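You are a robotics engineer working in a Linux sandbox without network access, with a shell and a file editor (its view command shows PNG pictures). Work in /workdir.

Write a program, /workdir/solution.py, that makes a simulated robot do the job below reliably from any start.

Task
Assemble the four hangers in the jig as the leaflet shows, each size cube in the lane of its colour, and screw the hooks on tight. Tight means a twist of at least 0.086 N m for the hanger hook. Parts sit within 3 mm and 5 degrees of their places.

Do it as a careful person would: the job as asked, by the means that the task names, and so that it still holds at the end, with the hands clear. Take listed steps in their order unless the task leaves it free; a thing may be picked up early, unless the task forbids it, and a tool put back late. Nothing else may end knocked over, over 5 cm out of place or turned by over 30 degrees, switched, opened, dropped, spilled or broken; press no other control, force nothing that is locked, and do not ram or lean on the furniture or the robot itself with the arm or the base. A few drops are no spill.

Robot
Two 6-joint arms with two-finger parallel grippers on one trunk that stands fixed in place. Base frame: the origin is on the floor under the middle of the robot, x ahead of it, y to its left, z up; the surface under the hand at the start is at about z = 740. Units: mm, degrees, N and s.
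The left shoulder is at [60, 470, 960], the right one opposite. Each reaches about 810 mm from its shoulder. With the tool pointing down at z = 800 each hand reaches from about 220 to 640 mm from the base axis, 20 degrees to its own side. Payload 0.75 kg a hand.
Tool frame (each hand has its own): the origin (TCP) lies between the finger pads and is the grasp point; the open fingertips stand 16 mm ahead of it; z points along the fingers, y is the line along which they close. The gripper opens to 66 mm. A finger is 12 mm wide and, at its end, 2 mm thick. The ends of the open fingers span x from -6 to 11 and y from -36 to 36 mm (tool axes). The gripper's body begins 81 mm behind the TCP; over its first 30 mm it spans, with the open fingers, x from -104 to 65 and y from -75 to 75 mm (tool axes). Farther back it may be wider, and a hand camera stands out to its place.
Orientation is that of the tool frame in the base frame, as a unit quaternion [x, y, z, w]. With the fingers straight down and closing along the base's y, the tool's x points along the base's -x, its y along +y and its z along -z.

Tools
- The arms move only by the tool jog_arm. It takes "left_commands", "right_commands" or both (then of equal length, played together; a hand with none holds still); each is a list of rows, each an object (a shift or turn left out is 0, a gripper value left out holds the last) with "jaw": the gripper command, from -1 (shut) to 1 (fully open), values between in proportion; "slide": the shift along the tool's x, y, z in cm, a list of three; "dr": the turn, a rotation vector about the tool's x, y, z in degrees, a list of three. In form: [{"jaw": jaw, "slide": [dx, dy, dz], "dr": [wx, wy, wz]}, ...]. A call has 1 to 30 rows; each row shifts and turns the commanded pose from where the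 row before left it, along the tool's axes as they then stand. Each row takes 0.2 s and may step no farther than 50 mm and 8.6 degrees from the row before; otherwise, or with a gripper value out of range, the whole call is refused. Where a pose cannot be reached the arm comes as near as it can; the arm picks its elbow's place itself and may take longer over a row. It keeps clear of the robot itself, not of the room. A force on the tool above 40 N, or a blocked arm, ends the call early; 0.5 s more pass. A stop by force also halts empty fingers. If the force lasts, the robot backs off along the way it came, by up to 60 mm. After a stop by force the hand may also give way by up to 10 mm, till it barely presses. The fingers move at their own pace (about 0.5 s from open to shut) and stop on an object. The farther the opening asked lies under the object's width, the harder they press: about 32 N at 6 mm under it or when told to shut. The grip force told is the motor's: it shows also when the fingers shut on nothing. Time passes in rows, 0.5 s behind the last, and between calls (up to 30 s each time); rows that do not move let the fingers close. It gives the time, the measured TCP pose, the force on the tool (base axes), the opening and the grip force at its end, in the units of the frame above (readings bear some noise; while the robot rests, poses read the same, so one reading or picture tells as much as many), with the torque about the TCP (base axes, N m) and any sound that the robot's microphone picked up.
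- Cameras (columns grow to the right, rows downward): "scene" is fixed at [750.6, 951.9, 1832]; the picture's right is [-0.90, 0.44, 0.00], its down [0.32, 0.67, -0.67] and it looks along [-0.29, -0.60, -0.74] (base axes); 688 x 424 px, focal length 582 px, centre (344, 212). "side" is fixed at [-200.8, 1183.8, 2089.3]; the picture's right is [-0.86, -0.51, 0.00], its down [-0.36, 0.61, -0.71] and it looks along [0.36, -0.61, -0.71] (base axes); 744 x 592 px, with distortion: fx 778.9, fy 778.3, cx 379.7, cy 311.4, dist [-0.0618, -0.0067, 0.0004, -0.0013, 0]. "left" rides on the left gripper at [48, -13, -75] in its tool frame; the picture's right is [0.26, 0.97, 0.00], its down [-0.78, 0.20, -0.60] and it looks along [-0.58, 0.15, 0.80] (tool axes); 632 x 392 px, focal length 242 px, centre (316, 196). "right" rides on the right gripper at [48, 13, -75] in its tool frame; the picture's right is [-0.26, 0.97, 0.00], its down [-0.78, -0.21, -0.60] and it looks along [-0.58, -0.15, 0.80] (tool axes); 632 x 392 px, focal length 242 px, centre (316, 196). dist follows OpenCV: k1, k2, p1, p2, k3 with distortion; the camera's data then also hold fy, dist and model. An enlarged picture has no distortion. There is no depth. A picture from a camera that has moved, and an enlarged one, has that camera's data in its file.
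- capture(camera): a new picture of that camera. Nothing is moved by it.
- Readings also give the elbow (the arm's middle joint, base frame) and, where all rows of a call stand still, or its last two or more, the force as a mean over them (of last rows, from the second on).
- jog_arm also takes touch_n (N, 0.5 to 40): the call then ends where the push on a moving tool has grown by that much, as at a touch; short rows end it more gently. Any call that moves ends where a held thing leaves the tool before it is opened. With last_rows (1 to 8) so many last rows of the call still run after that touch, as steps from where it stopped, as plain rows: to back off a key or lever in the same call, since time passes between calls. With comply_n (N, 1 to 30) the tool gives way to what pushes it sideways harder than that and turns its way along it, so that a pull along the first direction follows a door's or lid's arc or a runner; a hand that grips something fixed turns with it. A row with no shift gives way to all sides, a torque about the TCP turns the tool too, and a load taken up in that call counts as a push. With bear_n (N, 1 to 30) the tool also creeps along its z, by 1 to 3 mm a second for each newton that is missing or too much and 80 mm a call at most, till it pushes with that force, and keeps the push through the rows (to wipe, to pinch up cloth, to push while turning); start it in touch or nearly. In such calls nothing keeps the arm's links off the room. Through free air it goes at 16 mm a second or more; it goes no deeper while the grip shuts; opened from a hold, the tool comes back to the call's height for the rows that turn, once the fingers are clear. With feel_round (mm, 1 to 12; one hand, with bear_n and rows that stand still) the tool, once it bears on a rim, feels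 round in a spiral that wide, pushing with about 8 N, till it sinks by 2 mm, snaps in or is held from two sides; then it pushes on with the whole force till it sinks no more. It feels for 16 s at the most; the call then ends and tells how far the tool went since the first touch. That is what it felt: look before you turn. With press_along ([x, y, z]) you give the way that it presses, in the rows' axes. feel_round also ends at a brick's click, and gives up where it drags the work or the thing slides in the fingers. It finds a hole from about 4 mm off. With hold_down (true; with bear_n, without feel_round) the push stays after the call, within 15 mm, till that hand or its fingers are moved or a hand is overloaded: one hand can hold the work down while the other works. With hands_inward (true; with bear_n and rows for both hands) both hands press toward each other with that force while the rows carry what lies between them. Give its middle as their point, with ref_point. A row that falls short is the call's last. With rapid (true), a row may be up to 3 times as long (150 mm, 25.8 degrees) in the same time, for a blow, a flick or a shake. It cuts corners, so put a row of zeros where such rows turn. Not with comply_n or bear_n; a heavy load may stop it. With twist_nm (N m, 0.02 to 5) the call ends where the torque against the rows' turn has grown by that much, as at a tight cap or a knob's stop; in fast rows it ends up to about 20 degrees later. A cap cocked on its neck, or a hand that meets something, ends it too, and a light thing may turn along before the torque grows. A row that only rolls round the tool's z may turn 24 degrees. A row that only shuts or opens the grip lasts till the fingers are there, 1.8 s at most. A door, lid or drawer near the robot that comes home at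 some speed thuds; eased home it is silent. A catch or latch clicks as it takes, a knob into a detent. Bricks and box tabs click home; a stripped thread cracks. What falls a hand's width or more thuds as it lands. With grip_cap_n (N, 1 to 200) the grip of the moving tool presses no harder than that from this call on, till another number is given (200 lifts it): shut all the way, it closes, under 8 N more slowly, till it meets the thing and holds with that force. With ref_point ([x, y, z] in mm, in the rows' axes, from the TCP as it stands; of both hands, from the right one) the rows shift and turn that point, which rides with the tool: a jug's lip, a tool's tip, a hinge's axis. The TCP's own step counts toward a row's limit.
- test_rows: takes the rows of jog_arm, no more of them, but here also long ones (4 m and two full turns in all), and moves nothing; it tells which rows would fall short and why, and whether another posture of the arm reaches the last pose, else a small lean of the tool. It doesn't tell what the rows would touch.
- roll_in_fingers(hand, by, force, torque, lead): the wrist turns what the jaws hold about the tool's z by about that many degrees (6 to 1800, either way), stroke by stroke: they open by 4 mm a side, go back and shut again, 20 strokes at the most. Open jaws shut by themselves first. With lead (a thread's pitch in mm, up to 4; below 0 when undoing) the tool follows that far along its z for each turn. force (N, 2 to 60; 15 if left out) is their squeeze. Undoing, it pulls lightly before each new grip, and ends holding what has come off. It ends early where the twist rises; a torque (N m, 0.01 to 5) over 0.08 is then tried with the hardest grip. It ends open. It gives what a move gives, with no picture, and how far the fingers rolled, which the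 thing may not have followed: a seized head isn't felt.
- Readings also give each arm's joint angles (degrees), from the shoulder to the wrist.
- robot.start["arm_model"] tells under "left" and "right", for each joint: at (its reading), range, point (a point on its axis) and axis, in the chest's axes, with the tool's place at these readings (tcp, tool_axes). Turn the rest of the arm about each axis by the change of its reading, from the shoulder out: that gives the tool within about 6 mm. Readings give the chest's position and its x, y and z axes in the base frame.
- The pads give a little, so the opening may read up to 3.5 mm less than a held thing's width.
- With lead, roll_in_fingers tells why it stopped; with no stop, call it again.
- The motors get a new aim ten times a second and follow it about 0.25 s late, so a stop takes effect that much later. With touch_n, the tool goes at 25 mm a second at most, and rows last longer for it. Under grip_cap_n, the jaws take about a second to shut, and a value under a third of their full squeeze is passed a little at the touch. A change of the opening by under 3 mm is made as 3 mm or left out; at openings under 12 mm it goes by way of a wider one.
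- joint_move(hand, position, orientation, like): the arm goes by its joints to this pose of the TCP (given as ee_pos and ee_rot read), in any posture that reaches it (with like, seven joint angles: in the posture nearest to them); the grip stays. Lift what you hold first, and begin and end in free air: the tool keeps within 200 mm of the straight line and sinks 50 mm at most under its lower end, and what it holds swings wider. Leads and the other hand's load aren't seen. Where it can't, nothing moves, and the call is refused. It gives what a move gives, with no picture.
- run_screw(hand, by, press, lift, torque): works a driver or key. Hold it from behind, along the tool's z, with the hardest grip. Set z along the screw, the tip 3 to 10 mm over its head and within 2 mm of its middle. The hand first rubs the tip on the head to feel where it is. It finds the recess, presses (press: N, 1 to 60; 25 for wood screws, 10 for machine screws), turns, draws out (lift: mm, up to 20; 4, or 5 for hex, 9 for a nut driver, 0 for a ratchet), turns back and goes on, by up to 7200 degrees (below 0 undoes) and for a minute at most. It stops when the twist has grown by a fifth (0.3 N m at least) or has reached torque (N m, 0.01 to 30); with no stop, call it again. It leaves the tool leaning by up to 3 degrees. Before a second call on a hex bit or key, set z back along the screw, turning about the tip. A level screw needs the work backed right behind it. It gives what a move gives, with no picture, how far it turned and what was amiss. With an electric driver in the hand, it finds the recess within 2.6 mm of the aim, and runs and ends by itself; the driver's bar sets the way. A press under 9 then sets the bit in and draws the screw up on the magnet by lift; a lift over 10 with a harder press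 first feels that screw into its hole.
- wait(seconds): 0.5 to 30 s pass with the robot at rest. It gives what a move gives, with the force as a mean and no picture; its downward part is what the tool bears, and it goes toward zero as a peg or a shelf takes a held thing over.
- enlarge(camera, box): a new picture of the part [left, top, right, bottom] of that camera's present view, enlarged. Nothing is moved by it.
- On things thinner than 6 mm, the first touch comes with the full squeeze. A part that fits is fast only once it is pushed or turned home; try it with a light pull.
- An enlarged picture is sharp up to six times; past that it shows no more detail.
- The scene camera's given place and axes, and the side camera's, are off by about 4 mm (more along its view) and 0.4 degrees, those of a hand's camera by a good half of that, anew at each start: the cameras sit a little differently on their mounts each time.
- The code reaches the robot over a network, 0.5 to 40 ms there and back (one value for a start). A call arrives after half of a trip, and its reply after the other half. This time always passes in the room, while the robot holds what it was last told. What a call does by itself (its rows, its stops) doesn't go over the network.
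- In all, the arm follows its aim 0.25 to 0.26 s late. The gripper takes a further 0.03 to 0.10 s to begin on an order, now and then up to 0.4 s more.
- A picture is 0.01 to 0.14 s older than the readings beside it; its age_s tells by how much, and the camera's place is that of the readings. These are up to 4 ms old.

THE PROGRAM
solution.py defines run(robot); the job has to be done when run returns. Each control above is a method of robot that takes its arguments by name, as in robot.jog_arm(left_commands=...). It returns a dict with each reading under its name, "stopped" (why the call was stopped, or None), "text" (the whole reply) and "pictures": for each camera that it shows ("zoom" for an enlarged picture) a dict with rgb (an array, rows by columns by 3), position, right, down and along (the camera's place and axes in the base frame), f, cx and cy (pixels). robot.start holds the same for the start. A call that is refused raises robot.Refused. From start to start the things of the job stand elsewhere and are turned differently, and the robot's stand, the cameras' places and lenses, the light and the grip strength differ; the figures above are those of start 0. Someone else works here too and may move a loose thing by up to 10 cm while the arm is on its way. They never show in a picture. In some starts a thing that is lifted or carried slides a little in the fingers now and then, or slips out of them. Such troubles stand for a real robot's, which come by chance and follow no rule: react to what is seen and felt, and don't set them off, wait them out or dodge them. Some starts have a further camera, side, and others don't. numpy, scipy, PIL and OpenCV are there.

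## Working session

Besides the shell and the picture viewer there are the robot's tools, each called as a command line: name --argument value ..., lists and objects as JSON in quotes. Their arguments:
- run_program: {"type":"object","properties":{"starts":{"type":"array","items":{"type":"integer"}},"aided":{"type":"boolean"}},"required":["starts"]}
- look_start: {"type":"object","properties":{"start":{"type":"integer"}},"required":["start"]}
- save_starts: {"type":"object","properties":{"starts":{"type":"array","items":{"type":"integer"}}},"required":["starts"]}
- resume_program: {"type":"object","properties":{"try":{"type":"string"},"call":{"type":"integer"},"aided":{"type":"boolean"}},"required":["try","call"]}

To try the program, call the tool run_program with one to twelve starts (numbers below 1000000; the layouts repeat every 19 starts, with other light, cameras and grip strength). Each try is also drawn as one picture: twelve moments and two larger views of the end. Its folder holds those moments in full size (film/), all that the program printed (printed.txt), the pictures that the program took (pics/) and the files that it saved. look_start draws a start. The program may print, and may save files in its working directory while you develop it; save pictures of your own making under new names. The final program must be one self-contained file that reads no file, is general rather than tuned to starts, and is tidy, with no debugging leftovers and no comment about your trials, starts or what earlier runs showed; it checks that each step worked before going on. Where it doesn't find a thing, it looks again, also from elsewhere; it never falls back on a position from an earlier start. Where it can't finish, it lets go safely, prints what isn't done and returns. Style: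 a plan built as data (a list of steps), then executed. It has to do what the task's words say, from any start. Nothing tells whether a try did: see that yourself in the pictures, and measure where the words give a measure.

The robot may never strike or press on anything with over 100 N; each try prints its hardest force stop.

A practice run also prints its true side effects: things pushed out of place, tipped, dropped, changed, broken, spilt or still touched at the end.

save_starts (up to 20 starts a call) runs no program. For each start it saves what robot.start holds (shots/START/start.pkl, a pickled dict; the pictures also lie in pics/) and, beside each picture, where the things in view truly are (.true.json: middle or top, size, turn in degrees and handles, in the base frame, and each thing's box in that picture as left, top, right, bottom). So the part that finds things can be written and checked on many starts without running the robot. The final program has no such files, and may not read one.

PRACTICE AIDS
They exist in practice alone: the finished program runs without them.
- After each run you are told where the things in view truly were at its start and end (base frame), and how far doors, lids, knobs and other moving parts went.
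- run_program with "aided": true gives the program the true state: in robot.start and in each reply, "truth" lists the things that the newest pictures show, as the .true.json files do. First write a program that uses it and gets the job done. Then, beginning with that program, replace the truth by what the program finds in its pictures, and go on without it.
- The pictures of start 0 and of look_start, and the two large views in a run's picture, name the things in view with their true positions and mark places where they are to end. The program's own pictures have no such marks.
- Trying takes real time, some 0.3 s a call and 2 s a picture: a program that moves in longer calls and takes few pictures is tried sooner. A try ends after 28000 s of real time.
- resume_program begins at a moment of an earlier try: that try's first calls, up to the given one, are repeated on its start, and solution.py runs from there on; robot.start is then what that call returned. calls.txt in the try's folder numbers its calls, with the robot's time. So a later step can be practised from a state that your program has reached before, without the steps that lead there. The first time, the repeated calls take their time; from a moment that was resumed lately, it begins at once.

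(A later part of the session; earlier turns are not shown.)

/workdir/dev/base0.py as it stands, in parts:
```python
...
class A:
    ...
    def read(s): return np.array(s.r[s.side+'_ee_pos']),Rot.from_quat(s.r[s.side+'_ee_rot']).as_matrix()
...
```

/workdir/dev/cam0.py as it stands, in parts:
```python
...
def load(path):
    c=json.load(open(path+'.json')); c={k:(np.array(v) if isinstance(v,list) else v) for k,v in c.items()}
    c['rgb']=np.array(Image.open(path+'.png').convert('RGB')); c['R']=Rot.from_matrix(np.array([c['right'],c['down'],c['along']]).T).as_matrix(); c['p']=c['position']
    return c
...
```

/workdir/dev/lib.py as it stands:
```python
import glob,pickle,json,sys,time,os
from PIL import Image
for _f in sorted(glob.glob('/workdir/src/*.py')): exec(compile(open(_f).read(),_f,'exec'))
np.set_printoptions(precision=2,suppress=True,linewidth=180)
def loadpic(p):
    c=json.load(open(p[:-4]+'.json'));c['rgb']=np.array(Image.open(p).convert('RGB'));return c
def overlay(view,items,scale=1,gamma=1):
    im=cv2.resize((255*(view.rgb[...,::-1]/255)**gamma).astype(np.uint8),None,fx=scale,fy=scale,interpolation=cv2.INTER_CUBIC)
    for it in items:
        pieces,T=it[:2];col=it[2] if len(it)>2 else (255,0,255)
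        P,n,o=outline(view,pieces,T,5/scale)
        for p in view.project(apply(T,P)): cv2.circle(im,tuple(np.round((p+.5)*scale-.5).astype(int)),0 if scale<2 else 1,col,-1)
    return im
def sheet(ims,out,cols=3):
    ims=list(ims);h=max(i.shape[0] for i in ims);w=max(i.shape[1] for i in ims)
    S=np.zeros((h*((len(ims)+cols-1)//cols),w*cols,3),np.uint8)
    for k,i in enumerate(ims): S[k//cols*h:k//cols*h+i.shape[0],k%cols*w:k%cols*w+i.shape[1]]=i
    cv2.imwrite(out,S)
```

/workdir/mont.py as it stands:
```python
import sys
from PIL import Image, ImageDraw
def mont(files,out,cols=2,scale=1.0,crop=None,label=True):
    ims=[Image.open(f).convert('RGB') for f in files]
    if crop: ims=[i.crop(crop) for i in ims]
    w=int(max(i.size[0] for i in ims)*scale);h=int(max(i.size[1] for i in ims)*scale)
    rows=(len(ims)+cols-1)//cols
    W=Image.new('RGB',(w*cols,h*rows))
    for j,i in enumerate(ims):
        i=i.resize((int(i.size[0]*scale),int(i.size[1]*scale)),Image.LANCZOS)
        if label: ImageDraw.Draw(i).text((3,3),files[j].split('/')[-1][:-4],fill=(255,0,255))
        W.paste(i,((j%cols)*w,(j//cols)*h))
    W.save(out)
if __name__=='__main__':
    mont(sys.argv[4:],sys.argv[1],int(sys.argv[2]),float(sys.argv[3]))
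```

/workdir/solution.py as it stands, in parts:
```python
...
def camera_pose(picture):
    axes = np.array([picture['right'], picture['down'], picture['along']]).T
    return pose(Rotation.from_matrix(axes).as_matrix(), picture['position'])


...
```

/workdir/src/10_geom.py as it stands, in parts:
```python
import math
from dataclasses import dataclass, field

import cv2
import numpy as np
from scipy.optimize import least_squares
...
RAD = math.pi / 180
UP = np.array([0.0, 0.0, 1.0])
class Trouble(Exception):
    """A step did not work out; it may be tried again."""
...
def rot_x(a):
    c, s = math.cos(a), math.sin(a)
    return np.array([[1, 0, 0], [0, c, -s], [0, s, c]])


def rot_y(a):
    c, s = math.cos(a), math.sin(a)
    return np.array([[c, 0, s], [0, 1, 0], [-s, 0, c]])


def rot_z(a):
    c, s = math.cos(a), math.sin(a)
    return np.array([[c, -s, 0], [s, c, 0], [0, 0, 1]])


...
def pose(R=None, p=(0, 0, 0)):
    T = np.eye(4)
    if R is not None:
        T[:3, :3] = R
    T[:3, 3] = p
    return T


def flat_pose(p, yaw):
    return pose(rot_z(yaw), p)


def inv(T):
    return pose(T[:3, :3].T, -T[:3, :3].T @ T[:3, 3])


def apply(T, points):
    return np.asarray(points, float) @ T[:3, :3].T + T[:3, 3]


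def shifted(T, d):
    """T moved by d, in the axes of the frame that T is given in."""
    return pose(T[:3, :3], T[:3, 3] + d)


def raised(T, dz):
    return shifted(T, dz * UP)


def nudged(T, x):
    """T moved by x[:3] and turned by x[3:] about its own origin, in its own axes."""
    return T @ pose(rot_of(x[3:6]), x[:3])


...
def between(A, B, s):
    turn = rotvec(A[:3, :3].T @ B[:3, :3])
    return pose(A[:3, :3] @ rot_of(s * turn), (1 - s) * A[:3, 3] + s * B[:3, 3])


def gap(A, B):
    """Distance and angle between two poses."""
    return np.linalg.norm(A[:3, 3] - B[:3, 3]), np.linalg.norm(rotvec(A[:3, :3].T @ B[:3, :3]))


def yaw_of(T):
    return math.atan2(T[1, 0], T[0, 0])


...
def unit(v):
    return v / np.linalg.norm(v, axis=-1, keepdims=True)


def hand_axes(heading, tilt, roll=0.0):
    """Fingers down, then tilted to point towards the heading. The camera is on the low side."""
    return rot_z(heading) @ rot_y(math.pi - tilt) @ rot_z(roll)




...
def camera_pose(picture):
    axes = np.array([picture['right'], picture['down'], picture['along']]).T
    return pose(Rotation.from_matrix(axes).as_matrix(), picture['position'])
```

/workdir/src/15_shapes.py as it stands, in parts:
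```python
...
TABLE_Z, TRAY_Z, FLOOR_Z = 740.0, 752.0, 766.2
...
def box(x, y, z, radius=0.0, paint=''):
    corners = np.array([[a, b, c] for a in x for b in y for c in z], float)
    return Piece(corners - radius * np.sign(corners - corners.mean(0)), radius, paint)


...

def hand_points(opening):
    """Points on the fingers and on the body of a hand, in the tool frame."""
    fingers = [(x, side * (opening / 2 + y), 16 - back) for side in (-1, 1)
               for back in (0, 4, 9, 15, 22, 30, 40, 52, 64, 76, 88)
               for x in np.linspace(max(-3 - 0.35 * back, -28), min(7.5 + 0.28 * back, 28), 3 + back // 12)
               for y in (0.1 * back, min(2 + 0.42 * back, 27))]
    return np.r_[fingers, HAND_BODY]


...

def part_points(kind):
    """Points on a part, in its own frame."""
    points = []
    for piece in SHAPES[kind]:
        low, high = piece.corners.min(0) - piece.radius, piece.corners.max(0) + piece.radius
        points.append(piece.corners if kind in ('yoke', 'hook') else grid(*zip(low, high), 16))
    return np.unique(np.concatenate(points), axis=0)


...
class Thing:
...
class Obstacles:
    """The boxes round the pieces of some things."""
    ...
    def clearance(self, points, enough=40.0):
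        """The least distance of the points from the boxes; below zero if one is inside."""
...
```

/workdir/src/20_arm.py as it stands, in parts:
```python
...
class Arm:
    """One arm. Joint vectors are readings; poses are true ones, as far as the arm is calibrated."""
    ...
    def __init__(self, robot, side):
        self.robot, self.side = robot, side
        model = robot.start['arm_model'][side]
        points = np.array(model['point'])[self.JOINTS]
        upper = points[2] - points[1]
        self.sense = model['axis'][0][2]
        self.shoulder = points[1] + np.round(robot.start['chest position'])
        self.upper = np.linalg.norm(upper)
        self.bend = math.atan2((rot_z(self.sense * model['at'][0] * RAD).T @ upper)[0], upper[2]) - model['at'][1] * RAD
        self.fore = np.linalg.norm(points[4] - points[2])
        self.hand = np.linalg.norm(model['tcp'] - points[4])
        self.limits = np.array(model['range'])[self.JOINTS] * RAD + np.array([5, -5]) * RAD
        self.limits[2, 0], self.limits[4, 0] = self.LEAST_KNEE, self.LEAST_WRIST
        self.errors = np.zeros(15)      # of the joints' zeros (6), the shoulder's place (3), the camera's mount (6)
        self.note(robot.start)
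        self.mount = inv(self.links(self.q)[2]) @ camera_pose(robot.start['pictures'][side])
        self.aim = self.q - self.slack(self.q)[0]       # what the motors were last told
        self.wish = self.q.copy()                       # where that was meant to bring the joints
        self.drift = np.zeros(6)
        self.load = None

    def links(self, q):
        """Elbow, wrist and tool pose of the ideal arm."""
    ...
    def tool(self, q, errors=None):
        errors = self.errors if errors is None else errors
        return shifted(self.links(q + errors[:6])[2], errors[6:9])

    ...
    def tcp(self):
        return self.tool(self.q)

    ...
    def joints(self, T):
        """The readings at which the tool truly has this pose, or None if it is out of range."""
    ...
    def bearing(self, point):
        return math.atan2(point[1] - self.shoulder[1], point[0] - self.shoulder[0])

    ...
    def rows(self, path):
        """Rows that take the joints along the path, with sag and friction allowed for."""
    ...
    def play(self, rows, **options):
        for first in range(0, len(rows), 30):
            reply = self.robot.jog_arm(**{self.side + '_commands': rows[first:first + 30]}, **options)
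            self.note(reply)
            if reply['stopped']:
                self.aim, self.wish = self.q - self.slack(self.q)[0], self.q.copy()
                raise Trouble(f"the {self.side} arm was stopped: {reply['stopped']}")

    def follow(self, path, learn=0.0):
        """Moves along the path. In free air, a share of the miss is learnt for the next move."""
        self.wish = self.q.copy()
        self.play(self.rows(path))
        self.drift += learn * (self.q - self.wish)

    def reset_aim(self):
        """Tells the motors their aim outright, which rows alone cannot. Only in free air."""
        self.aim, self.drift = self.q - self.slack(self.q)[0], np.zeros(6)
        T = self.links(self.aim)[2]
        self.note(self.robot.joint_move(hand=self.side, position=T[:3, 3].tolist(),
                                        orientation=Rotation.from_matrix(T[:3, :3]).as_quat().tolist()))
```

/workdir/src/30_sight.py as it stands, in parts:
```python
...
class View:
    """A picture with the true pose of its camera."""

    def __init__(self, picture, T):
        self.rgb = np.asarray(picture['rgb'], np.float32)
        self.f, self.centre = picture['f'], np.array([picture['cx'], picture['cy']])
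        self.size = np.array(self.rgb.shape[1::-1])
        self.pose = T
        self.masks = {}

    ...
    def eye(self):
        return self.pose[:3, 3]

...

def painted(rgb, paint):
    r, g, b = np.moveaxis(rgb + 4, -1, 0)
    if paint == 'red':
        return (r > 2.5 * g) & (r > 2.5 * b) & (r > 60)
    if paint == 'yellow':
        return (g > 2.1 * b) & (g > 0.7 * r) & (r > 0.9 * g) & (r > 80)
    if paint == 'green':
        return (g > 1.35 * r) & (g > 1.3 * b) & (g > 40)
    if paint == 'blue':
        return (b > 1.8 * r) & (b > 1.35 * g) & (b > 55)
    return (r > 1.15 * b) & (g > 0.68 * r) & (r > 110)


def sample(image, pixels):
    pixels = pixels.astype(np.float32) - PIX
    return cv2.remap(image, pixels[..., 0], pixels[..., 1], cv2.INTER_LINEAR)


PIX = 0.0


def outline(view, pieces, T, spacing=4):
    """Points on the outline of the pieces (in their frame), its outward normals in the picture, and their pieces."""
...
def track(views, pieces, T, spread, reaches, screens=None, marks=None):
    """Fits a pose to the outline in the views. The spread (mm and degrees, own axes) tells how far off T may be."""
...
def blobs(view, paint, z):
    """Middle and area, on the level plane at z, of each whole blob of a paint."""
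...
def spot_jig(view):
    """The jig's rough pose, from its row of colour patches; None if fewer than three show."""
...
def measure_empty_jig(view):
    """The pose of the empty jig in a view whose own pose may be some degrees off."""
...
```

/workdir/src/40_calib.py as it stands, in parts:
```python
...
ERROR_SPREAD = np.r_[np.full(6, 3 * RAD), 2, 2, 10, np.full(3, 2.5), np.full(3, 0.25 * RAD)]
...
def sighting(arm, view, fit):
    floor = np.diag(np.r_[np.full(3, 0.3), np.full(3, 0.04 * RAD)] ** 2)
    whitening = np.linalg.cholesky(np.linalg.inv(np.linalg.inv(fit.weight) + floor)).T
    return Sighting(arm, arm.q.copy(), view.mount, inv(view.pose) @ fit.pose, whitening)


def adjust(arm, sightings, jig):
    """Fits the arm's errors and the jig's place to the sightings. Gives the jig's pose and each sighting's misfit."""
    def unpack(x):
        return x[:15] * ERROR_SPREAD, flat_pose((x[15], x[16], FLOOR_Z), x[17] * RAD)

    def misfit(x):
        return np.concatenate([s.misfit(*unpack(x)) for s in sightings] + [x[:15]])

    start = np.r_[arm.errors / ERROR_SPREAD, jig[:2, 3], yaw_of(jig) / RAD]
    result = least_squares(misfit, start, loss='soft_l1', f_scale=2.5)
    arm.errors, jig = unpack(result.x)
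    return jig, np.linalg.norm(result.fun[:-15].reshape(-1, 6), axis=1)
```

```bash
cd /workdir; python3 - <<'E'
import re
p='src/30_sight.py';s=open(p).read()
s=s.replace("np.array([picture['cx'], picture['cy']])","np.array([picture['cx'], picture['cy']]) - 0.5").replace("pixels.astype(np.float32) - PIX","pixels.astype(np.float32)").replace("\n\nPIX = 0.0\n","")
s=s.replace('''    def __init__(self, picture, T):
        self.rgb''','''    def __init__(self, picture, T, mount):
        self.rgb''').replace("        self.pose = T\n","        self.pose, self.mount = T, mount\n")
s=s.replace('''def painted(''','''def look(arm, target=None, span=None):
    """A picture by the arm's camera; with a target, enlarged to show span (mm) round it."""
    picture, whole = None, arm.whole_view
    if target is not None:
        seen = apply(inv(arm.tcp @ arm.lens), target)
        size = np.array(whole['rgb'].shape[1::-1])
        half = size / 2 * np.clip(span * whole['f'] / max(seen[2], 1) / size[1], 1 / 6, 1)
        middle = np.clip(seen[:2] / max(seen[2], 1) * whole['f'] + [whole['cx'], whole['cy']], half, size - half)
        if half[0] < 0.45 * size[0]:
            frame = np.r_[middle - half, middle + half].tolist()
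            picture = arm.robot.enlarge(camera=arm.side, box=frame)['pictures']['zoom']
    picture = picture or arm.robot.capture(camera=arm.side)['pictures'][arm.side]
    mount = inv(arm.links(arm.q)[2]) @ camera_pose(picture)
    return View(picture, arm.tcp @ nudged(mount, arm.errors[9:]), mount)


def painted(''')
open(p,'w').write(s)
p='src/20_arm.py';s=open(p).read()
s=s.replace("        self.mount = inv(self.links(self.q)[2]) @ camera_pose(robot.start['pictures'][side])\n","        self.whole_view = robot.start['pictures'][side]\n        self.mount = inv(self.links(self.q)[2]) @ camera_pose(self.whole_view)\n")
s=s.replace("        self.load = None\n","        self.load, self.hold = None, np.eye(4)          # the part in the fingers, and its pose in the tool frame\n")
s=s.replace('''    def follow(self, path, learn=0.0):
        """Moves along the path. In free air, a share of the miss is learnt for the next move."""
        self.wish = self.q.copy()
        self.play(self.rows(path))
        self.drift += learn * (self.q - self.wish)
''','''    def follow(self, path, learn=0.0, rest=0):
        """Moves along the path. In free air, a share of the miss is learnt for the next move."""
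        self.wish = self.q.copy()
        self.play(self.rows(path) + [{}] * rest)
        self.drift += learn * (self.q - self.wish)

    def straight(self, start, goal, step=10.0):
        length, angle = gap(start, goal)
        path = [self.joints(between(start, goal, share)) for share in eased(max(length / step, angle / (5 * RAD)))]
        if any(q is None for q in path):
            raise Trouble(f'the {self.side} arm does not reach')
        return path

    def glide(self, goal, step=10.0, learn=0.0, rest=0):
        self.follow(self.straight(self.tcp, goal, step), learn, rest)

    def settle(self, goal, within=0.6, point=(0, 0, 0)):
        """Homes in on the goal, in free air, till a point of the tool frame is that near its place sideways."""
        for _ in range(6):
            self.glide(goal, learn=0.35)
            miss = apply(self.tcp, point) - apply(goal, point)
            if np.linalg.norm(miss[:2]) < within and abs(miss[2]) < 2 * within:
                break

    def jaws(self, opening, **options):
        self.play([{'jaw': float(np.clip(opening / 33 - 1, -1, 1))}], **options)

    def lifted(self, q, rise):
        """The joints for a hand that much higher, drawn in as far as the reach demands."""
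        T = raised(self.tool(q), rise)
        inward = -rot_z(self.bearing(T[:3, 3] - T[:3, 2] * self.hand))[:, 0]
        options = (self.joints(shifted(T, back * inward)) for back in range(0, 200, 10))
        return next((option for option in options if option is not None), None)

    def strain(self, q):
        """How awkward a posture is: zero in mid range, growing towards the limits and the stretched arm."""
        room = np.minimum(q - self.limits[:, 0], self.limits[:, 1] - q) / RAD
        return float((np.maximum(1 - room / [10, 10, 22, 50, 20, 25], 0) ** 2).sum())

    def points(self, T, opening=None, hold=None, kind=None):
        """Points on the hand at pose T, and on what it holds."""
        if hold is None and opening is None and self.load:
            hold, kind = self.hold, self.load.kind
        points = hand_points(round(self.opening if opening is None else opening))
        return apply(T, points if hold is None else np.r_[points, apply(hold, part_points(kind))])
''')
open(p,'w').write(s)
p='src/10_geom.py';s=open(p).read()
s=s.replace("from dataclasses import dataclass, field\n","from dataclasses import dataclass\nfrom functools import lru_cache\nfrom itertools import product\n")
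s+='''

def eased(steps):
    """Shares of a way, for a move of about that many full steps that starts and ends gently."""
    count = 1 + int(1.5 * steps)
    return (1 - np.cos(np.arange(1, count + 1) * math.pi / count)) / 2
'''
open(p,'w').write(s)
p='src/15_shapes.py';s=open(p).read()
s=s.replace("def hand_points(","@lru_cache(None)\ndef hand_points(").replace("def part_points(","@lru_cache(None)\ndef part_points(")
open(p,'w').write(s)
p='src/40_calib.py';s=open(p).read()
s=s[:s.index('def adjust(')]+'''def adjust(sightings, jig):
    """Fits the arms' errors and the jig's place to the sightings. Gives the jig's pose and each sighting's misfit."""
    arms = list(dict.fromkeys(s.arm for s in sightings))

    def unpack(x):
        return dict(zip(arms, x[3:].reshape(-1, 15) * ERROR_SPREAD)), flat_pose((x[0], x[1], FLOOR_Z), x[2] * RAD)

    def misfit(x):
        errors, T = unpack(x)
        return np.concatenate([s.misfit(errors[s.arm], T) for s in sightings] + [x[3:]])

    start = np.concatenate([jig[:2, 3], [yaw_of(jig) / RAD]] + [arm.errors / ERROR_SPREAD for arm in arms])
    result = least_squares(misfit, start, loss='soft_l1', f_scale=2.5, max_nfev=40)
    errors, jig = unpack(result.x)
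    for arm in arms:
        arm.errors = errors[arm]
    return jig, np.linalg.norm(result.fun[:6 * len(sightings)].reshape(-1, 6), axis=1)


def camera_axes(heading, slant, roll=0.0):
    """A camera that looks down, slanted towards the heading."""
    return rot_z(heading) @ rot_y(math.pi - slant) @ rot_z(math.pi / 2 + roll)


def viewpoints(arm, target, headings, slants, rolls, distances):
    """The postures from which the arm's camera looks at the target. Angles in degrees, headings from the shoulder's."""
    for heading, slant, roll, distance in product(headings, slants, rolls, distances):
        R = camera_axes(arm.bearing(target) + heading * RAD, slant * RAD, roll * RAD)
        q = arm.joints(pose(R, target - distance * R[:, 2]) @ inv(arm.lens))
        if q is not None:
            yield q
'''
s=s.replace("rot_z(math.pi / 2 + roll)","rot_z(roll + math.pi / 2)")
open(p,'w').write(s)
E
cat > src/50_cell.py <<'E'


# ---------------------------------------------------------------- the workplace

def fixture(T, *pieces):
    return Thing('fixture', T, pieces=list(pieces))


class Cell:
    """What is known of the workplace, and moves that keep clear of it."""

    def __init__(self, robot):
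        self.robot = robot
        self.left, self.right = self.arms = [Arm(robot, 'left'), Arm(robot, 'right')]
        self.things = [fixture(np.eye(4), box((0, 1200), (-900, 900), (0, TABLE_Z)),
                               box((-200, 182), (-610, 610), (0, 838)))]
        self.jig = None

    def other(self, arm):
        return self.right if arm is self.left else self.left

    def obstacles(self, arm, *but):
        """Everything that the arm may hit, the other hand included."""
        other = self.other(arm)
        hand = fixture(other.tcp, box((-30, 30), (-60, 60), (-80, 16)), box((-106, 67), (-78, 78), (-240, -72)))
        return Obstacles([thing for thing in self.things if thing is not arm.load and thing not in but] + [hand])

    def route(self, arm, goal):
        """The lowest way to the goal that keeps clear of everything, as joint vectors."""
        room = self.obstacles(arm)
        ends = [arm.tcp, arm.tool(goal)]
        tight = [room.clearance(arm.points(T)) for T in ends]
        for rise in (0, 30, 60, 100, 150, 210):
            top = min(T[2, 3] for T in ends) + rise
            via = [q if top <= T[2, 3] else arm.lifted(q, top - T[2, 3]) for q, T in zip((arm.q, goal), ends)]
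            if any(q is None for q in via):
                continue
            path = []
            for a, b in zip([arm.q] + via, via + [goal]):
                if a is not b:
                    length, angle = gap(arm.tool(a), arm.tool(b))
                    path += [a + share * (b - a) for share in eased(max(length / 36, angle / (7 * RAD), abs(b - a).max() / (9 * RAD)))]
            checks = [arm.tool(q) for pair in zip([arm.q] + path, path) for q in (sum(pair) / 2, pair[1])]
            if all(room.clearance(arm.points(T)) > min([22] + [0.8 * c - 1 + 0.2 * gap(T, end)[0] for c, end in zip(tight, ends)])
                   for T in checks):
                return path
        raise Trouble(f'no clear way for the {arm.side} arm')

    def travel(self, arm, goal):
        path = self.route(arm, goal)
        arm.drift[:] = 0
        arm.follow(path, rest=2)

    def park(self, arm):
        side = np.sign(arm.shoulder[1])
        self.travel(arm, arm.joints(pose(hand_axes(0, 0), (arm.shoulder[0] + 300, arm.shoulder[1] - 70 * side, 1010))))

    def free_views(self, arm, postures, margin=30):
        room = self.obstacles(arm)
        return [q for q in postures if arm.strain(q) < 0.7 and room.clearance(arm.points(arm.tool(q))) > margin]

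    def find_jig(self, arm):
        """Looks round from above till the empty jig is seen."""
        for heading, reach in product((52, 35, 68), (400, 320)):
            R = hand_axes(-np.sign(arm.shoulder[1]) * heading * RAD, -5 * RAD)
            self.travel(arm, arm.joints(pose(R, (arm.shoulder + reach * unit(-R[:, 0] * (1, 1, 0))) * (1, 1, 0) + 1020 * UP)))
            view = look(arm)
            fit = measure_empty_jig(view)
            if fit:
                return sighting(arm, view, fit), fit.pose
        raise Trouble('the jig is not to be seen')

    def calibrate(self):
        """Finds the jig, and from pictures of it how the hands truly stand at given readings."""
        self.jig = self.jig or Thing('jig', np.eye(4))
        sightings = []
        for arm in self.arms:
            self.park(arm)
            arm.reset_aim()
        for arm in reversed(self.arms):
            first, rough = self.find_jig(arm)
            own = [first]
            jig = adjust(own, rough)[0]
            guard = fixture(jig, box((-170, 170), (-170, 170), (0, 110)))
            self.things.append(guard)
            options = self.free_views(arm, viewpoints(arm, apply(jig, (0, 25, 0)), (-35, 0, 35), (20, 35, 50),
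                                                      (-50, -25, 0, 25, 50), (250, 310)), 5)
            visited = [arm.q]
            while len(own) < 8 and len(visited) < 15:
                spread = np.array([min(np.linalg.norm(q - old) for old in visited) for q in options])
                near = np.array([np.linalg.norm(q - arm.q) for q in options])
                visited.append(options[int(np.argmax(spread - 0.35 * near))])
                self.travel(arm, visited[-1])
                view = look(arm)
                fit = measure_empty_jig(view)
                if fit:
                    own.append(sighting(arm, view, fit))
                    jig = adjust(own, jig)[0]
            self.park(arm)
            self.things.remove(guard)
            sightings += own
        self.jig.pose, misfits = adjust(sightings, jig)
        self.sightings = sightings
        print(misfits.round(1))
        self.things.append(self.jig)
E
cat > dev/probe1.py <<'E'
import pickle
def run(robot):
    C=Cell(robot);C.calibrate()
    for A in C.arms: print(A.side,(A.errors[:6]/RAD).round(2),A.errors[6:12].round(2),(A.errors[12:]/RAD).round(2))
    print(C.jig.place,yaw_of(C.jig.pose)/RAD)
E
cat src/*.py dev/probe1.py > solution.py
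cat > /tmp/t.py <<'E'
exec(open('/workdir/dev/lib.py').read())
class Rb: start=pickle.load(open('shots/17/start.pkl','rb'))
C=Cell(Rb)
for A in C.arms:
    o=list(viewpoints(A,np.array([465,5,766.]),(0,),(35,),(0,),(250,)));print(np.array(o)/RAD,A.tool(o[0])[:3])
    C.things.append(fixture(flat_pose((465,-20,766),0), box((-170, 170), (-170, 170), (0, 110))))
    for P in ((465,5,766.),(515,55,766.),(515,-45,766.),(415,5,766.)):
        print(len(C.free_views(A,viewpoints(A,np.array(P),(-35, 0, 35), (20, 35, 50),(-50, -25, 0, 25, 50), (250, 310)),5)))
    t=time.time();print(len(C.route(A,o[0])),time.time()-t)
E
python3 /tmp/t.py
```

```text
[[ 48.93  38.27  64.03  -0.05  79.33 -14.85]] [[ -0.44   0.9   -0.02 401.77]
 [  0.9    0.44   0.02  78.07]
 [  0.03  -0.01  -1.   895.05]]
10
23
1
14Traceback (most recent call last):
  File "/tmp/t.py", line 9, in <module>
    t=time.time();print(len(C.route(A,o[0])),time.time()-t)
                            ~~~~~~~^^^^^^^^
  File "/workdir/src/50_cell.py", line 47, in route
    raise Trouble(f'no clear way for the {arm.side} arm')
Trouble: no clear way for the left arm
```

```bash
cd /workdir; python3 - <<'E'
p='src/40_calib.py';s=open(p).read()
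s=s[:s.index('def camera_axes')]+'''def viewpoints(arm, target, headings, slants, rolls, distances):
    """The postures from which the arm's camera sees the target, in the part of its picture that the fingers leave free.

    Angles are in degrees: headings count from the shoulder's bearing, slants from straight down."""
    for heading, slant, roll, distance in product(headings, slants, rolls, distances):
        R = rot_z(arm.bearing(target) + heading * RAD) @ rot_y(math.pi - slant * RAD) @ rot_z((roll + 90) * RAD)
        q = arm.joints(pose(R @ rot_x(-14 * RAD), target - distance * R[:, 2]) @ inv(arm.lens))
        if q is not None:
            yield q
'''
open(p,'w').write(s)
p='src/50_cell.py';s=open(p).read()
s=s.replace('''(-35, 0, 35), (20, 35, 50),
                                                      (-50, -25, 0, 25, 50), (250, 310)), 5)''','''(-40, -20, 0, 20, 40), (10, 22, 34, 46),
                                                      (-50, -25, 0, 25, 50), (250, 310)), 5)''')
open(p,'w').write(s)
E
cat > /tmp/t.py <<'E'
exec(open('/workdir/dev/lib.py').read())
class Rb: start=pickle.load(open('shots/17/start.pkl','rb'))
C=Cell(Rb)
C.things.append(fixture(flat_pose((465,-20,766),0), box((-170, 170), (-170, 170), (0, 110))))
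for A in C.arms:
    o=list(viewpoints(A,np.array([465,5,766.]),(0,),(35,),(0,),(280,)));print(np.array(o)/RAD,A.tool(o[0])[:3],A.q/RAD,A.tcp[:3,3])
    for P in ((465,5,766.),(515,55,766.),(515,-45,766.),(415,5,766.)):
        print(len(C.free_views(A,viewpoints(A,np.array(P),(-40, -20, 0, 20, 40), (10, 22, 34, 46),(-50, -25, 0, 25, 50), (250, 310)),5)))
    t=time.time();print(len(C.route(A,o[0])),time.time()-t)
E
python3 /tmp/t.py
```

```text
[[ 48.93  26.29  78.05  -0.06  63.29 -14.84]] [[ -0.43   0.89   0.14 401.6 ]
 [  0.88   0.45  -0.16  78.28]
 [ -0.21   0.06  -0.98 933.19]] [16.88  5.3  92.4  -0.1  83.03 16.73] [ 425.46  359.43 1013.24]
22
52
8
23Traceback (most recent call last):
  File "/tmp/t.py", line 9, in <module>
    t=time.time();print(len(C.route(A,o[0])),time.time()-t)
                            ~~~~~~~^^^^^^^^
  File "/workdir/src/50_cell.py", line 47, in route
    raise Trouble(f'no clear way for the {arm.side} arm')
Trouble: no clear way for the left arm
```

```bash
cd /workdir; cat >> /tmp/t.py <<'E'
E
sed -i 's/    t=time.time();print(len(C.route/    print(C.right.tcp[:3,3],C.obstacles(A).clearance(A.points(A.tool(o[0]))),C.obstacles(A).clearance(A.points(A.tcp)),C.obstacles(A).middles)\n&/' /tmp/t.py; python3 /tmp/t.py 2>&1 | tail -14
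```

```text
8
23
[348.68 -44.38 966.82] -39.42727965190889 40.0 [[ 600.      0.    370.  ]
 [  -9.      0.    419.  ]
 [ 465.    -20.    821.  ]
 [ 349.04  -43.98  998.82]
 [ 369.93  -42.33 1122.58]]
Traceback (most recent call last):
  File "/tmp/t.py", line 10, in <module>
    t=time.time();print(len(C.route(A,o[0])),time.time()-t)
                            ~~~~~~~^^^^^^^^
  File "/workdir/src/50_cell.py", line 47, in route
    raise Trouble(f'no clear way for the {arm.side} arm')
Trouble: no clear way for the left arm
```

```bash
cd /workdir; python3 - <<'E'
p='src/50_cell.py';s=open(p).read()
s=s.replace('''        self.jig = None

''','''        self.unknown = fixture(np.eye(4), box((0, 1200), (-900, 900), (0, 850)))     # till the table is surveyed
        self.things.append(self.unknown)
        self.jig = None

''')
s=s.replace('''            guard = fixture(jig, box((-170, 170), (-170, 170), (0, 110)))
            self.things.append(guard)
''','').replace("            self.things.remove(guard)\n","").replace("(250, 310)), 5)","(240, 310)), 25)")
open(p,'w').write(s)
E
cat > dev/probe2.py <<'E'
import pickle,sys
SHOTS=[]
def snap(tag,arm,target=None,span=None,**extra):
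    v=look(arm,target,span);SHOTS.append(dict(tag=tag,side=arm.side,rgb=v.rgb.astype(np.uint8),f=v.f,c=v.centre+.5,pose=v.pose,tcp=arm.tcp,opening=arm.opening,hold=arm.hold,**extra));return v
def scene(robot,P,k=6,cam='scene'):
    c=robot.start['pictures'].get(cam) if not hasattr(robot,'_p') else robot._p[cam]
    X=np.array(P)-c['position'];u=c['cx']+c['f']*(X@c['right'])/(X@c['along']);w=c['cy']+c['f']*(X@c['down'])/(X@c['along'])
    H,W=c['rgb'].shape[:2];robot.enlarge(camera=cam,box=[u-W/2/k,w-H/2/k,u+W/2/k,w+H/2/k])
def truth(robot):
    T=robot.start['truth'];out={}
    for t in T:
        k=t['name'].split()[-1];out.setdefault(k,[]).append(t)
    return out
def choose(C,arm,part,grips,goals,opening,shut,lift,drop):
    best=None;room=C.obstacles(arm,part)
    for G,pref in grips:
        pick=part.pose@G;q=arm.joints(pick);q2=arm.joints(raised(pick,lift))
        if q is None or q2 is None: continue
        c1=room.clearance(arm.points(pick,opening))
        for goal in goals:
            put=goal@G;q3=arm.joints(put);q4=arm.joints(raised(put,drop))
            if q3 is None or q4 is None: continue
            c=min(c1,room.clearance(arm.points(put,opening)))
            cost=pref+sum(arm.strain(x) for x in(q,q2,q3,q4))+max(0,1-c/15)**2*5+(100 if c<2 else 0)
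            if best is None or cost<best[0]: best=(cost,G,goal,c)
    return best
def back(T,d): return shifted(T,d*unit(UP-T[:3,2]))
def pick(C,arm,part,G,opening,lift,tag):
    T=part.pose@G
    arm.jaws(opening)
    C.travel(arm,arm.joints(back(T,50)));snap(tag+' before',arm,part=part.pose)
    arm.glide(back(T,15),learn=.5);arm.settle(T);snap(tag+' open',arm,part=part.pose)
    arm.jaws(0);arm.load,arm.hold=part,inv(arm.tcp)@part.pose
    print(tag,'opening',arm.opening,'miss',(arm.tcp[:3,3]-T[:3,3]).round(1));snap(tag+' shut',arm)
    arm.glide(raised(T,lift),rest=1);print('  lifted',arm.opening);snap(tag+' lifted',arm);snap(tag+' liftedz',arm,arm.tcp[:3,3],55)
def put(C,arm,goal,drop,opening,tag,point,engage):
    part=arm.load;T=goal@inv(arm.hold);pt=apply(arm.hold,point)
    C.travel(arm,arm.joints(raised(T,drop)));arm.glide(raised(T,engage+3),learn=.5);arm.settle(raised(T,engage+3),point=pt)
    snap(tag+' over',arm,goal=goal);snap(tag+' overz',arm,apply(arm.tcp,pt),55,goal=goal);scene(C.robot,apply(arm.tcp,pt))
    for z in list(np.arange(engage-4,2,-10))+[0,-3]:
        arm.glide(raised(T,z),step=5);print('  z',z,(apply(arm.tcp,pt)-apply(goal,point)).round(1),arm.force)
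        if (apply(arm.tcp,pt)-apply(goal,point))[2]>z+8 and z>0: print('BLOCKED');break
    arm.jaws(opening);arm.load=None;part.pose=goal
    arm.glide(back(T,40));snap(tag+' done',arm,goal=goal)
def run(robot):
  try:
    C=Cell(robot);C.calibrate();L,R=C.arms
    for A in C.arms: print(A.side,(A.errors[:6]/RAD).round(2),A.errors[6:12].round(2),(A.errors[12:]/RAD).round(2))
    print(C.jig.place,yaw_of(C.jig.pose)/RAD)
    tr=truth(robot);j=tr['jig'][0];J=flat_pose((*j['centre'][:2],FLOOR_Z),(j['yaw']+90)*RAD)
    W=C.jig.pose@inv(J);print('world shift',W[:3,3],yaw_of(W)/RAD)
    mk=lambda k,t,z,dy=0:Thing(k,W@flat_pose((*t['centre'][:2],z),(t['yaw']+dy)*RAD),t['name'].split()[0])
    bars=[mk('bar',t,752,90) for t in tr['bar']];yokes=[mk('yoke',t,752,90) for t in tr['yoke']];hooks=[mk('hook',t,752) for t in tr['hook']]
    cubes={t['name'].split()[0]:mk('cube',t,t['centre'][2]) for t in tr['cube']}
    hooks.append(Thing('hook',shifted(hooks[-1].pose,(0,-68,0))))
    C.things.remove(C.unknown);C.things+=bars+yokes+hooks+list(cubes.values())+[fixture(C.jig.pose,box((-160,157),(-450,438),(-40,-14.2)),box((195,400),(-300,160),(-40,250)))]
    for n,col in enumerate(['yellow','red']):
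        lane=C.jig.pose@pose(None,(LANES[col],0,0));sym=[lane,lane@pose(rot_z(math.pi))]
        b=choose(C,L,bars[n],[(pose(hand_axes(h*RAD,t*RAD),(0,0,z)),t/60+(85-z)/60) for h in range(-90,31,15) for t in range(0,61,10) for z in(65,78)],sym,22,2,25,36)
        print('bar',b[0],b[3],b[1].round(2).tolist());pick(C,L,bars[n],b[1],22,25,'bar');put(C,L,b[2],36,22,'bar',(0,0,0),24)
    C.park(L)
    for n,col in enumerate(['yellow','red']):
        lane=C.jig.pose@pose(None,(LANES[col],0,BAR_TOP));sym=[lane]
        b=choose(C,R,yokes[n],[(pose(hand_axes(90*RAD,t*RAD),(0,-s,46-s*.17+4)),t/60) for t in range(0+20*n,61,5) for s in(25,)],sym,32,12,25,58)
        print('yoke',b[0],b[3],b[1].round(2).tolist());pick(C,R,yokes[n],b[1],32,25,'yoke');put(C,R,b[2],58,32,'yoke',(0,0,34),48)
    C.park(R)
    for n,col in enumerate(['yellow','red']):
        lane=C.jig.pose@pose(None,(LANES[col],0,YOKE_TOP+8));sym=[lane@pose(rot_z(k*math.pi/2)) for k in range(4)]
        b=choose(C,L,cubes[col],[(pose(hand_axes(h*RAD,t*RAD))@pose(None,(-2,0,-9)),t/60) for h in range(0,360,90) for t in range(0,61,5)],sym,32,14,25,40)
        print('cube',b[0],b[3],b[1].round(2).tolist());pick(C,L,cubes[col],b[1],32,25,'cube');put(C,L,b[2],40,32,'cube',(0,0,-8),24)
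    C.park(L)
    pickle.dump(dict(errors=[A.errors for A in C.arms],things=[(t.kind,t.pose,t.colour,[(p.corners,p.radius,p.paint) for p in t.pieces]) for t in C.things],jig=C.jig.pose,start=robot.start),open('state.pkl','wb'))
    robot.wait(seconds=.5)
  finally: pickle.dump(SHOTS,open('shots.pkl','wb'))
E
cat src/*.py dev/probe2.py > solution.py; grep -A16 '== 7 ' /tmp/dump.txt | grep -E 'cube|jig'
```

```text
    blue size cube [237.0, 162.0, 748.0] [16.0, 16.0, 16.0] 9.0 0 [740.0, 756.0] 
    green size cube [353.0, 234.0, 760.0] [16.0, 16.0, 16.0] 39.0 0 [752.0, 768.0] 
    hanger jig [415.0, -70.0, 771.0] [270.0, 256.0, 38.0] -90.0 0 [752.0, 790.0] 
    red size cube [276.0, 255.0, 760.0] [16.0, 16.0, 16.0] -94.0 0 [752.0, 768.0] 
    yellow size cube [370.0, 386.0, 748.0] [16.0, 16.0, 16.0] 120.0 0 [740.0, 756.0] 
```

run_program --starts '[7]' --aided true

```text
start 7: the program crashed; ended at 22 s after 16 calls; force stops 0; side effects: none; picture: runs/011_start7/film.png
truly, at the start (base frame, mm): hanger jig middle [415.0, -70.0, 771.0], turned -90.0 degrees; hanger bar middle [385.0, 233.0, 799.0], turned -90.0 degrees; hanger yoke middle [385.0, -373.0, 781.0], turned -90.0 degrees; red size cube middle [276.0, 255.0, 760.0], turned -94.0 degrees; hanger bar middle [440.0, 233.0, 799.0], turned -90.0 degrees; hanger yoke middle [440.0, -373.0, 781.0], turned -90.0 degrees; yellow size cube middle [370.0, 386.0, 748.0], turned 120.0 degrees; hanger bar middle [495.0, 233.0, 799.0], turned -90.0 degrees; hanger yoke middle [495.0, -373.0, 781.0], turned -90.0 degrees; green size cube middle [353.0, 234.0, 760.0], turned 39.0 degrees; hanger bar middle [550.0, 233.0, 799.0], turned -90.0 degrees; hanger yoke middle [550.0, -373.0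, 781.0], turned -90.0 degrees; blue size cube middle [237.0, 162.0, 748.0], turned 9.0 degrees; hanger hook middle [305.0, -275.0, 789.0], turned 0.0 degrees; hanger hook middle [305.0, -343.0, 789.0], turned 0.0 degrees; hanger hook middle [305.0, -411.0, 789.0], turned 0.0 degrees
truly, at the end (base frame, mm): hanger jig middle [415.0, -70.0, 771.0], turned -90.0 degrees; hanger bar middle [385.0, 233.0, 799.0], turned -90.0 degrees; hanger yoke middle [385.0, -373.0, 781.0], turned -90.0 degrees; red size cube middle [276.0, 255.0, 760.0], turned -94.0 degrees; hanger bar middle [440.0, 233.0, 799.0], turned -90.0 degrees; hanger yoke middle [440.0, -373.0, 781.0], turned -90.0 degrees; yellow size cube middle [370.0, 386.0, 748.0], turned 120.0 degrees; hanger bar middle [495.0, 233.0, 799.0], turned -90.0 degrees; hanger yoke middle [495.0, -373.0, 781.0], turned -90.0 degrees; green size cube middle [353.0, 234.0, 760.0], turned 39.0 degrees; hanger bar middle [550.0, 233.0, 799.0], turned -90.0 degrees; hanger yoke middle [550.0, -373.0, 781.0], turned -90.0 degrees; blue size cube middle [237.0, 162.0, 748.0], turned 9.0 degrees; hanger hook middle [305.0, -275.0, 789.0], turned 0.0 degrees; hanger hook middle [305.0, -343.0, 789.0], turned 0.0 degrees; hanger hook middle [305.0, -411.0, 789.0], turned 0.0 degrees
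Traceback (most recent call last):
  File "solution.py", line 880, in run
    C=Cell(robot);C.calibrate();L,R=C.arms
                  ~~~~~~~~~~~^^
  File "solution.py", line 812, in calibrate
    first, rough = self.find_jig(arm)
                   ~~~~~~~~~~~~~^^^^^
  File "solution.py", line 802, in find_jig
    raise Trouble('the jig is not to be seen')
<run_path>.Trouble: the jig is not to be seen
```

```bash
cd /workdir; python3 mont.py /tmp/m.png 2 1 $(ls runs/011_start7/pics/0[01][1-9]*right.png runs/011_start7/pics/010*right.png 2>/dev/null| head -4)
```

```text
(no output)
```

View /tmp/m.png

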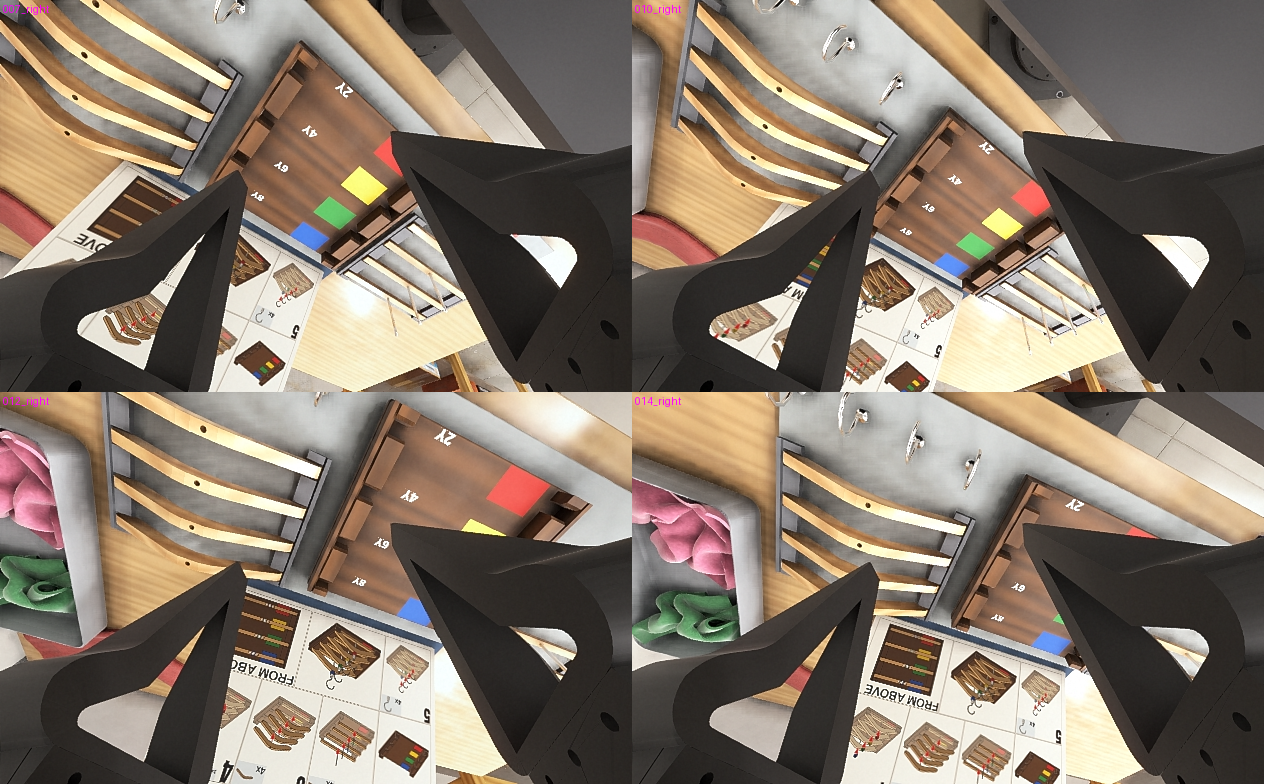

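```bash
cd /workdir; cat > /tmp/t.py <<'E'
exec(open('/workdir/dev/lib.py').read())
for f in sorted(glob.glob('runs/011_start7/pics/*right.png'))[1:4]:
    p=loadpic(f);v=View(p,camera_pose(p),np.eye(4))
    print(f,[(c,[(m[:2].round(),round(a)) for m,a in blobs(v,c,FLOOR_Z) if a>500]) for c in COLOURS])
    r=spot_jig(v)
    if r is not None:
        fit = track([v], PATCHES, r, (20, 20, 20, 5, 5, 5), (14, 8, 4), Obstacles([Thing('jig', r)]));print(fit.agreeing,fit.sought)
p=loadpic(sorted(glob.glob('runs/011_start7/pics/*right.png'))[1])['rgb']
for n,(x,y) in dict(red=(385,155),yel=(363,185),gr=(333,212),bl=(307,237),brown=(330,150),woodlit=(190,70),woodside=(130,60),tray=(230,130),table=(60,170),tablelit=(380,340),finger=(450,170),f2=(200,280)).items(): print(n,p[y-1:y+2,x-1:x+2].mean((0,1)))
E
python3 /tmp/t.py; python3 mont.py /tmp/m.png 4 0.62 shots/{0,1,2,3,4,5,6,8,9,10,11,12,13,14,15,16}/pics/*left.png
```

```text
runs/011_start7/pics/007_right.png [('red', [(array([321., -16.]), 592)]), ('yellow', [(array([979., 181.]), 721), (array([380.,  11.]), 786)]), ('green', [(array([449., -13.]), 2278)]), ('blue', [(array([516., -16.]), 2141)])]
runs/011_start7/pics/010_right.png [('red', []), ('yellow', [(array([1008.,  217.]), 815)]), ('green', [(array([449., -16.]), 2182)]), ('blue', [(array([516., -20.]), 2002)])]
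runs/011_start7/pics/012_right.png [('red', [(array([314.,  15.]), 1038)]), ('yellow', [(array([952., 249.]), 729)]), ('green', []), ('blue', [(array([526., -15.]), 1709)])]
red [251.78  96.89  88.22]
yel [253.11 254.44 128.44]
gr [103.67 204.22 110.33]
bl [ 84.   136.89 238.78]
brown [169.44 123.11  93.  ]
woodlit [161.   153.44 136.33]
woodside [150.56 145.89 138.89]
tray [84.78 83.44 80.67]
table [221.67 182.78 128.67]
tablelit [247.44 234.33 195.33]
finger [50.   46.44 43.78]
f2 [43.78 41.56 38.67]
```

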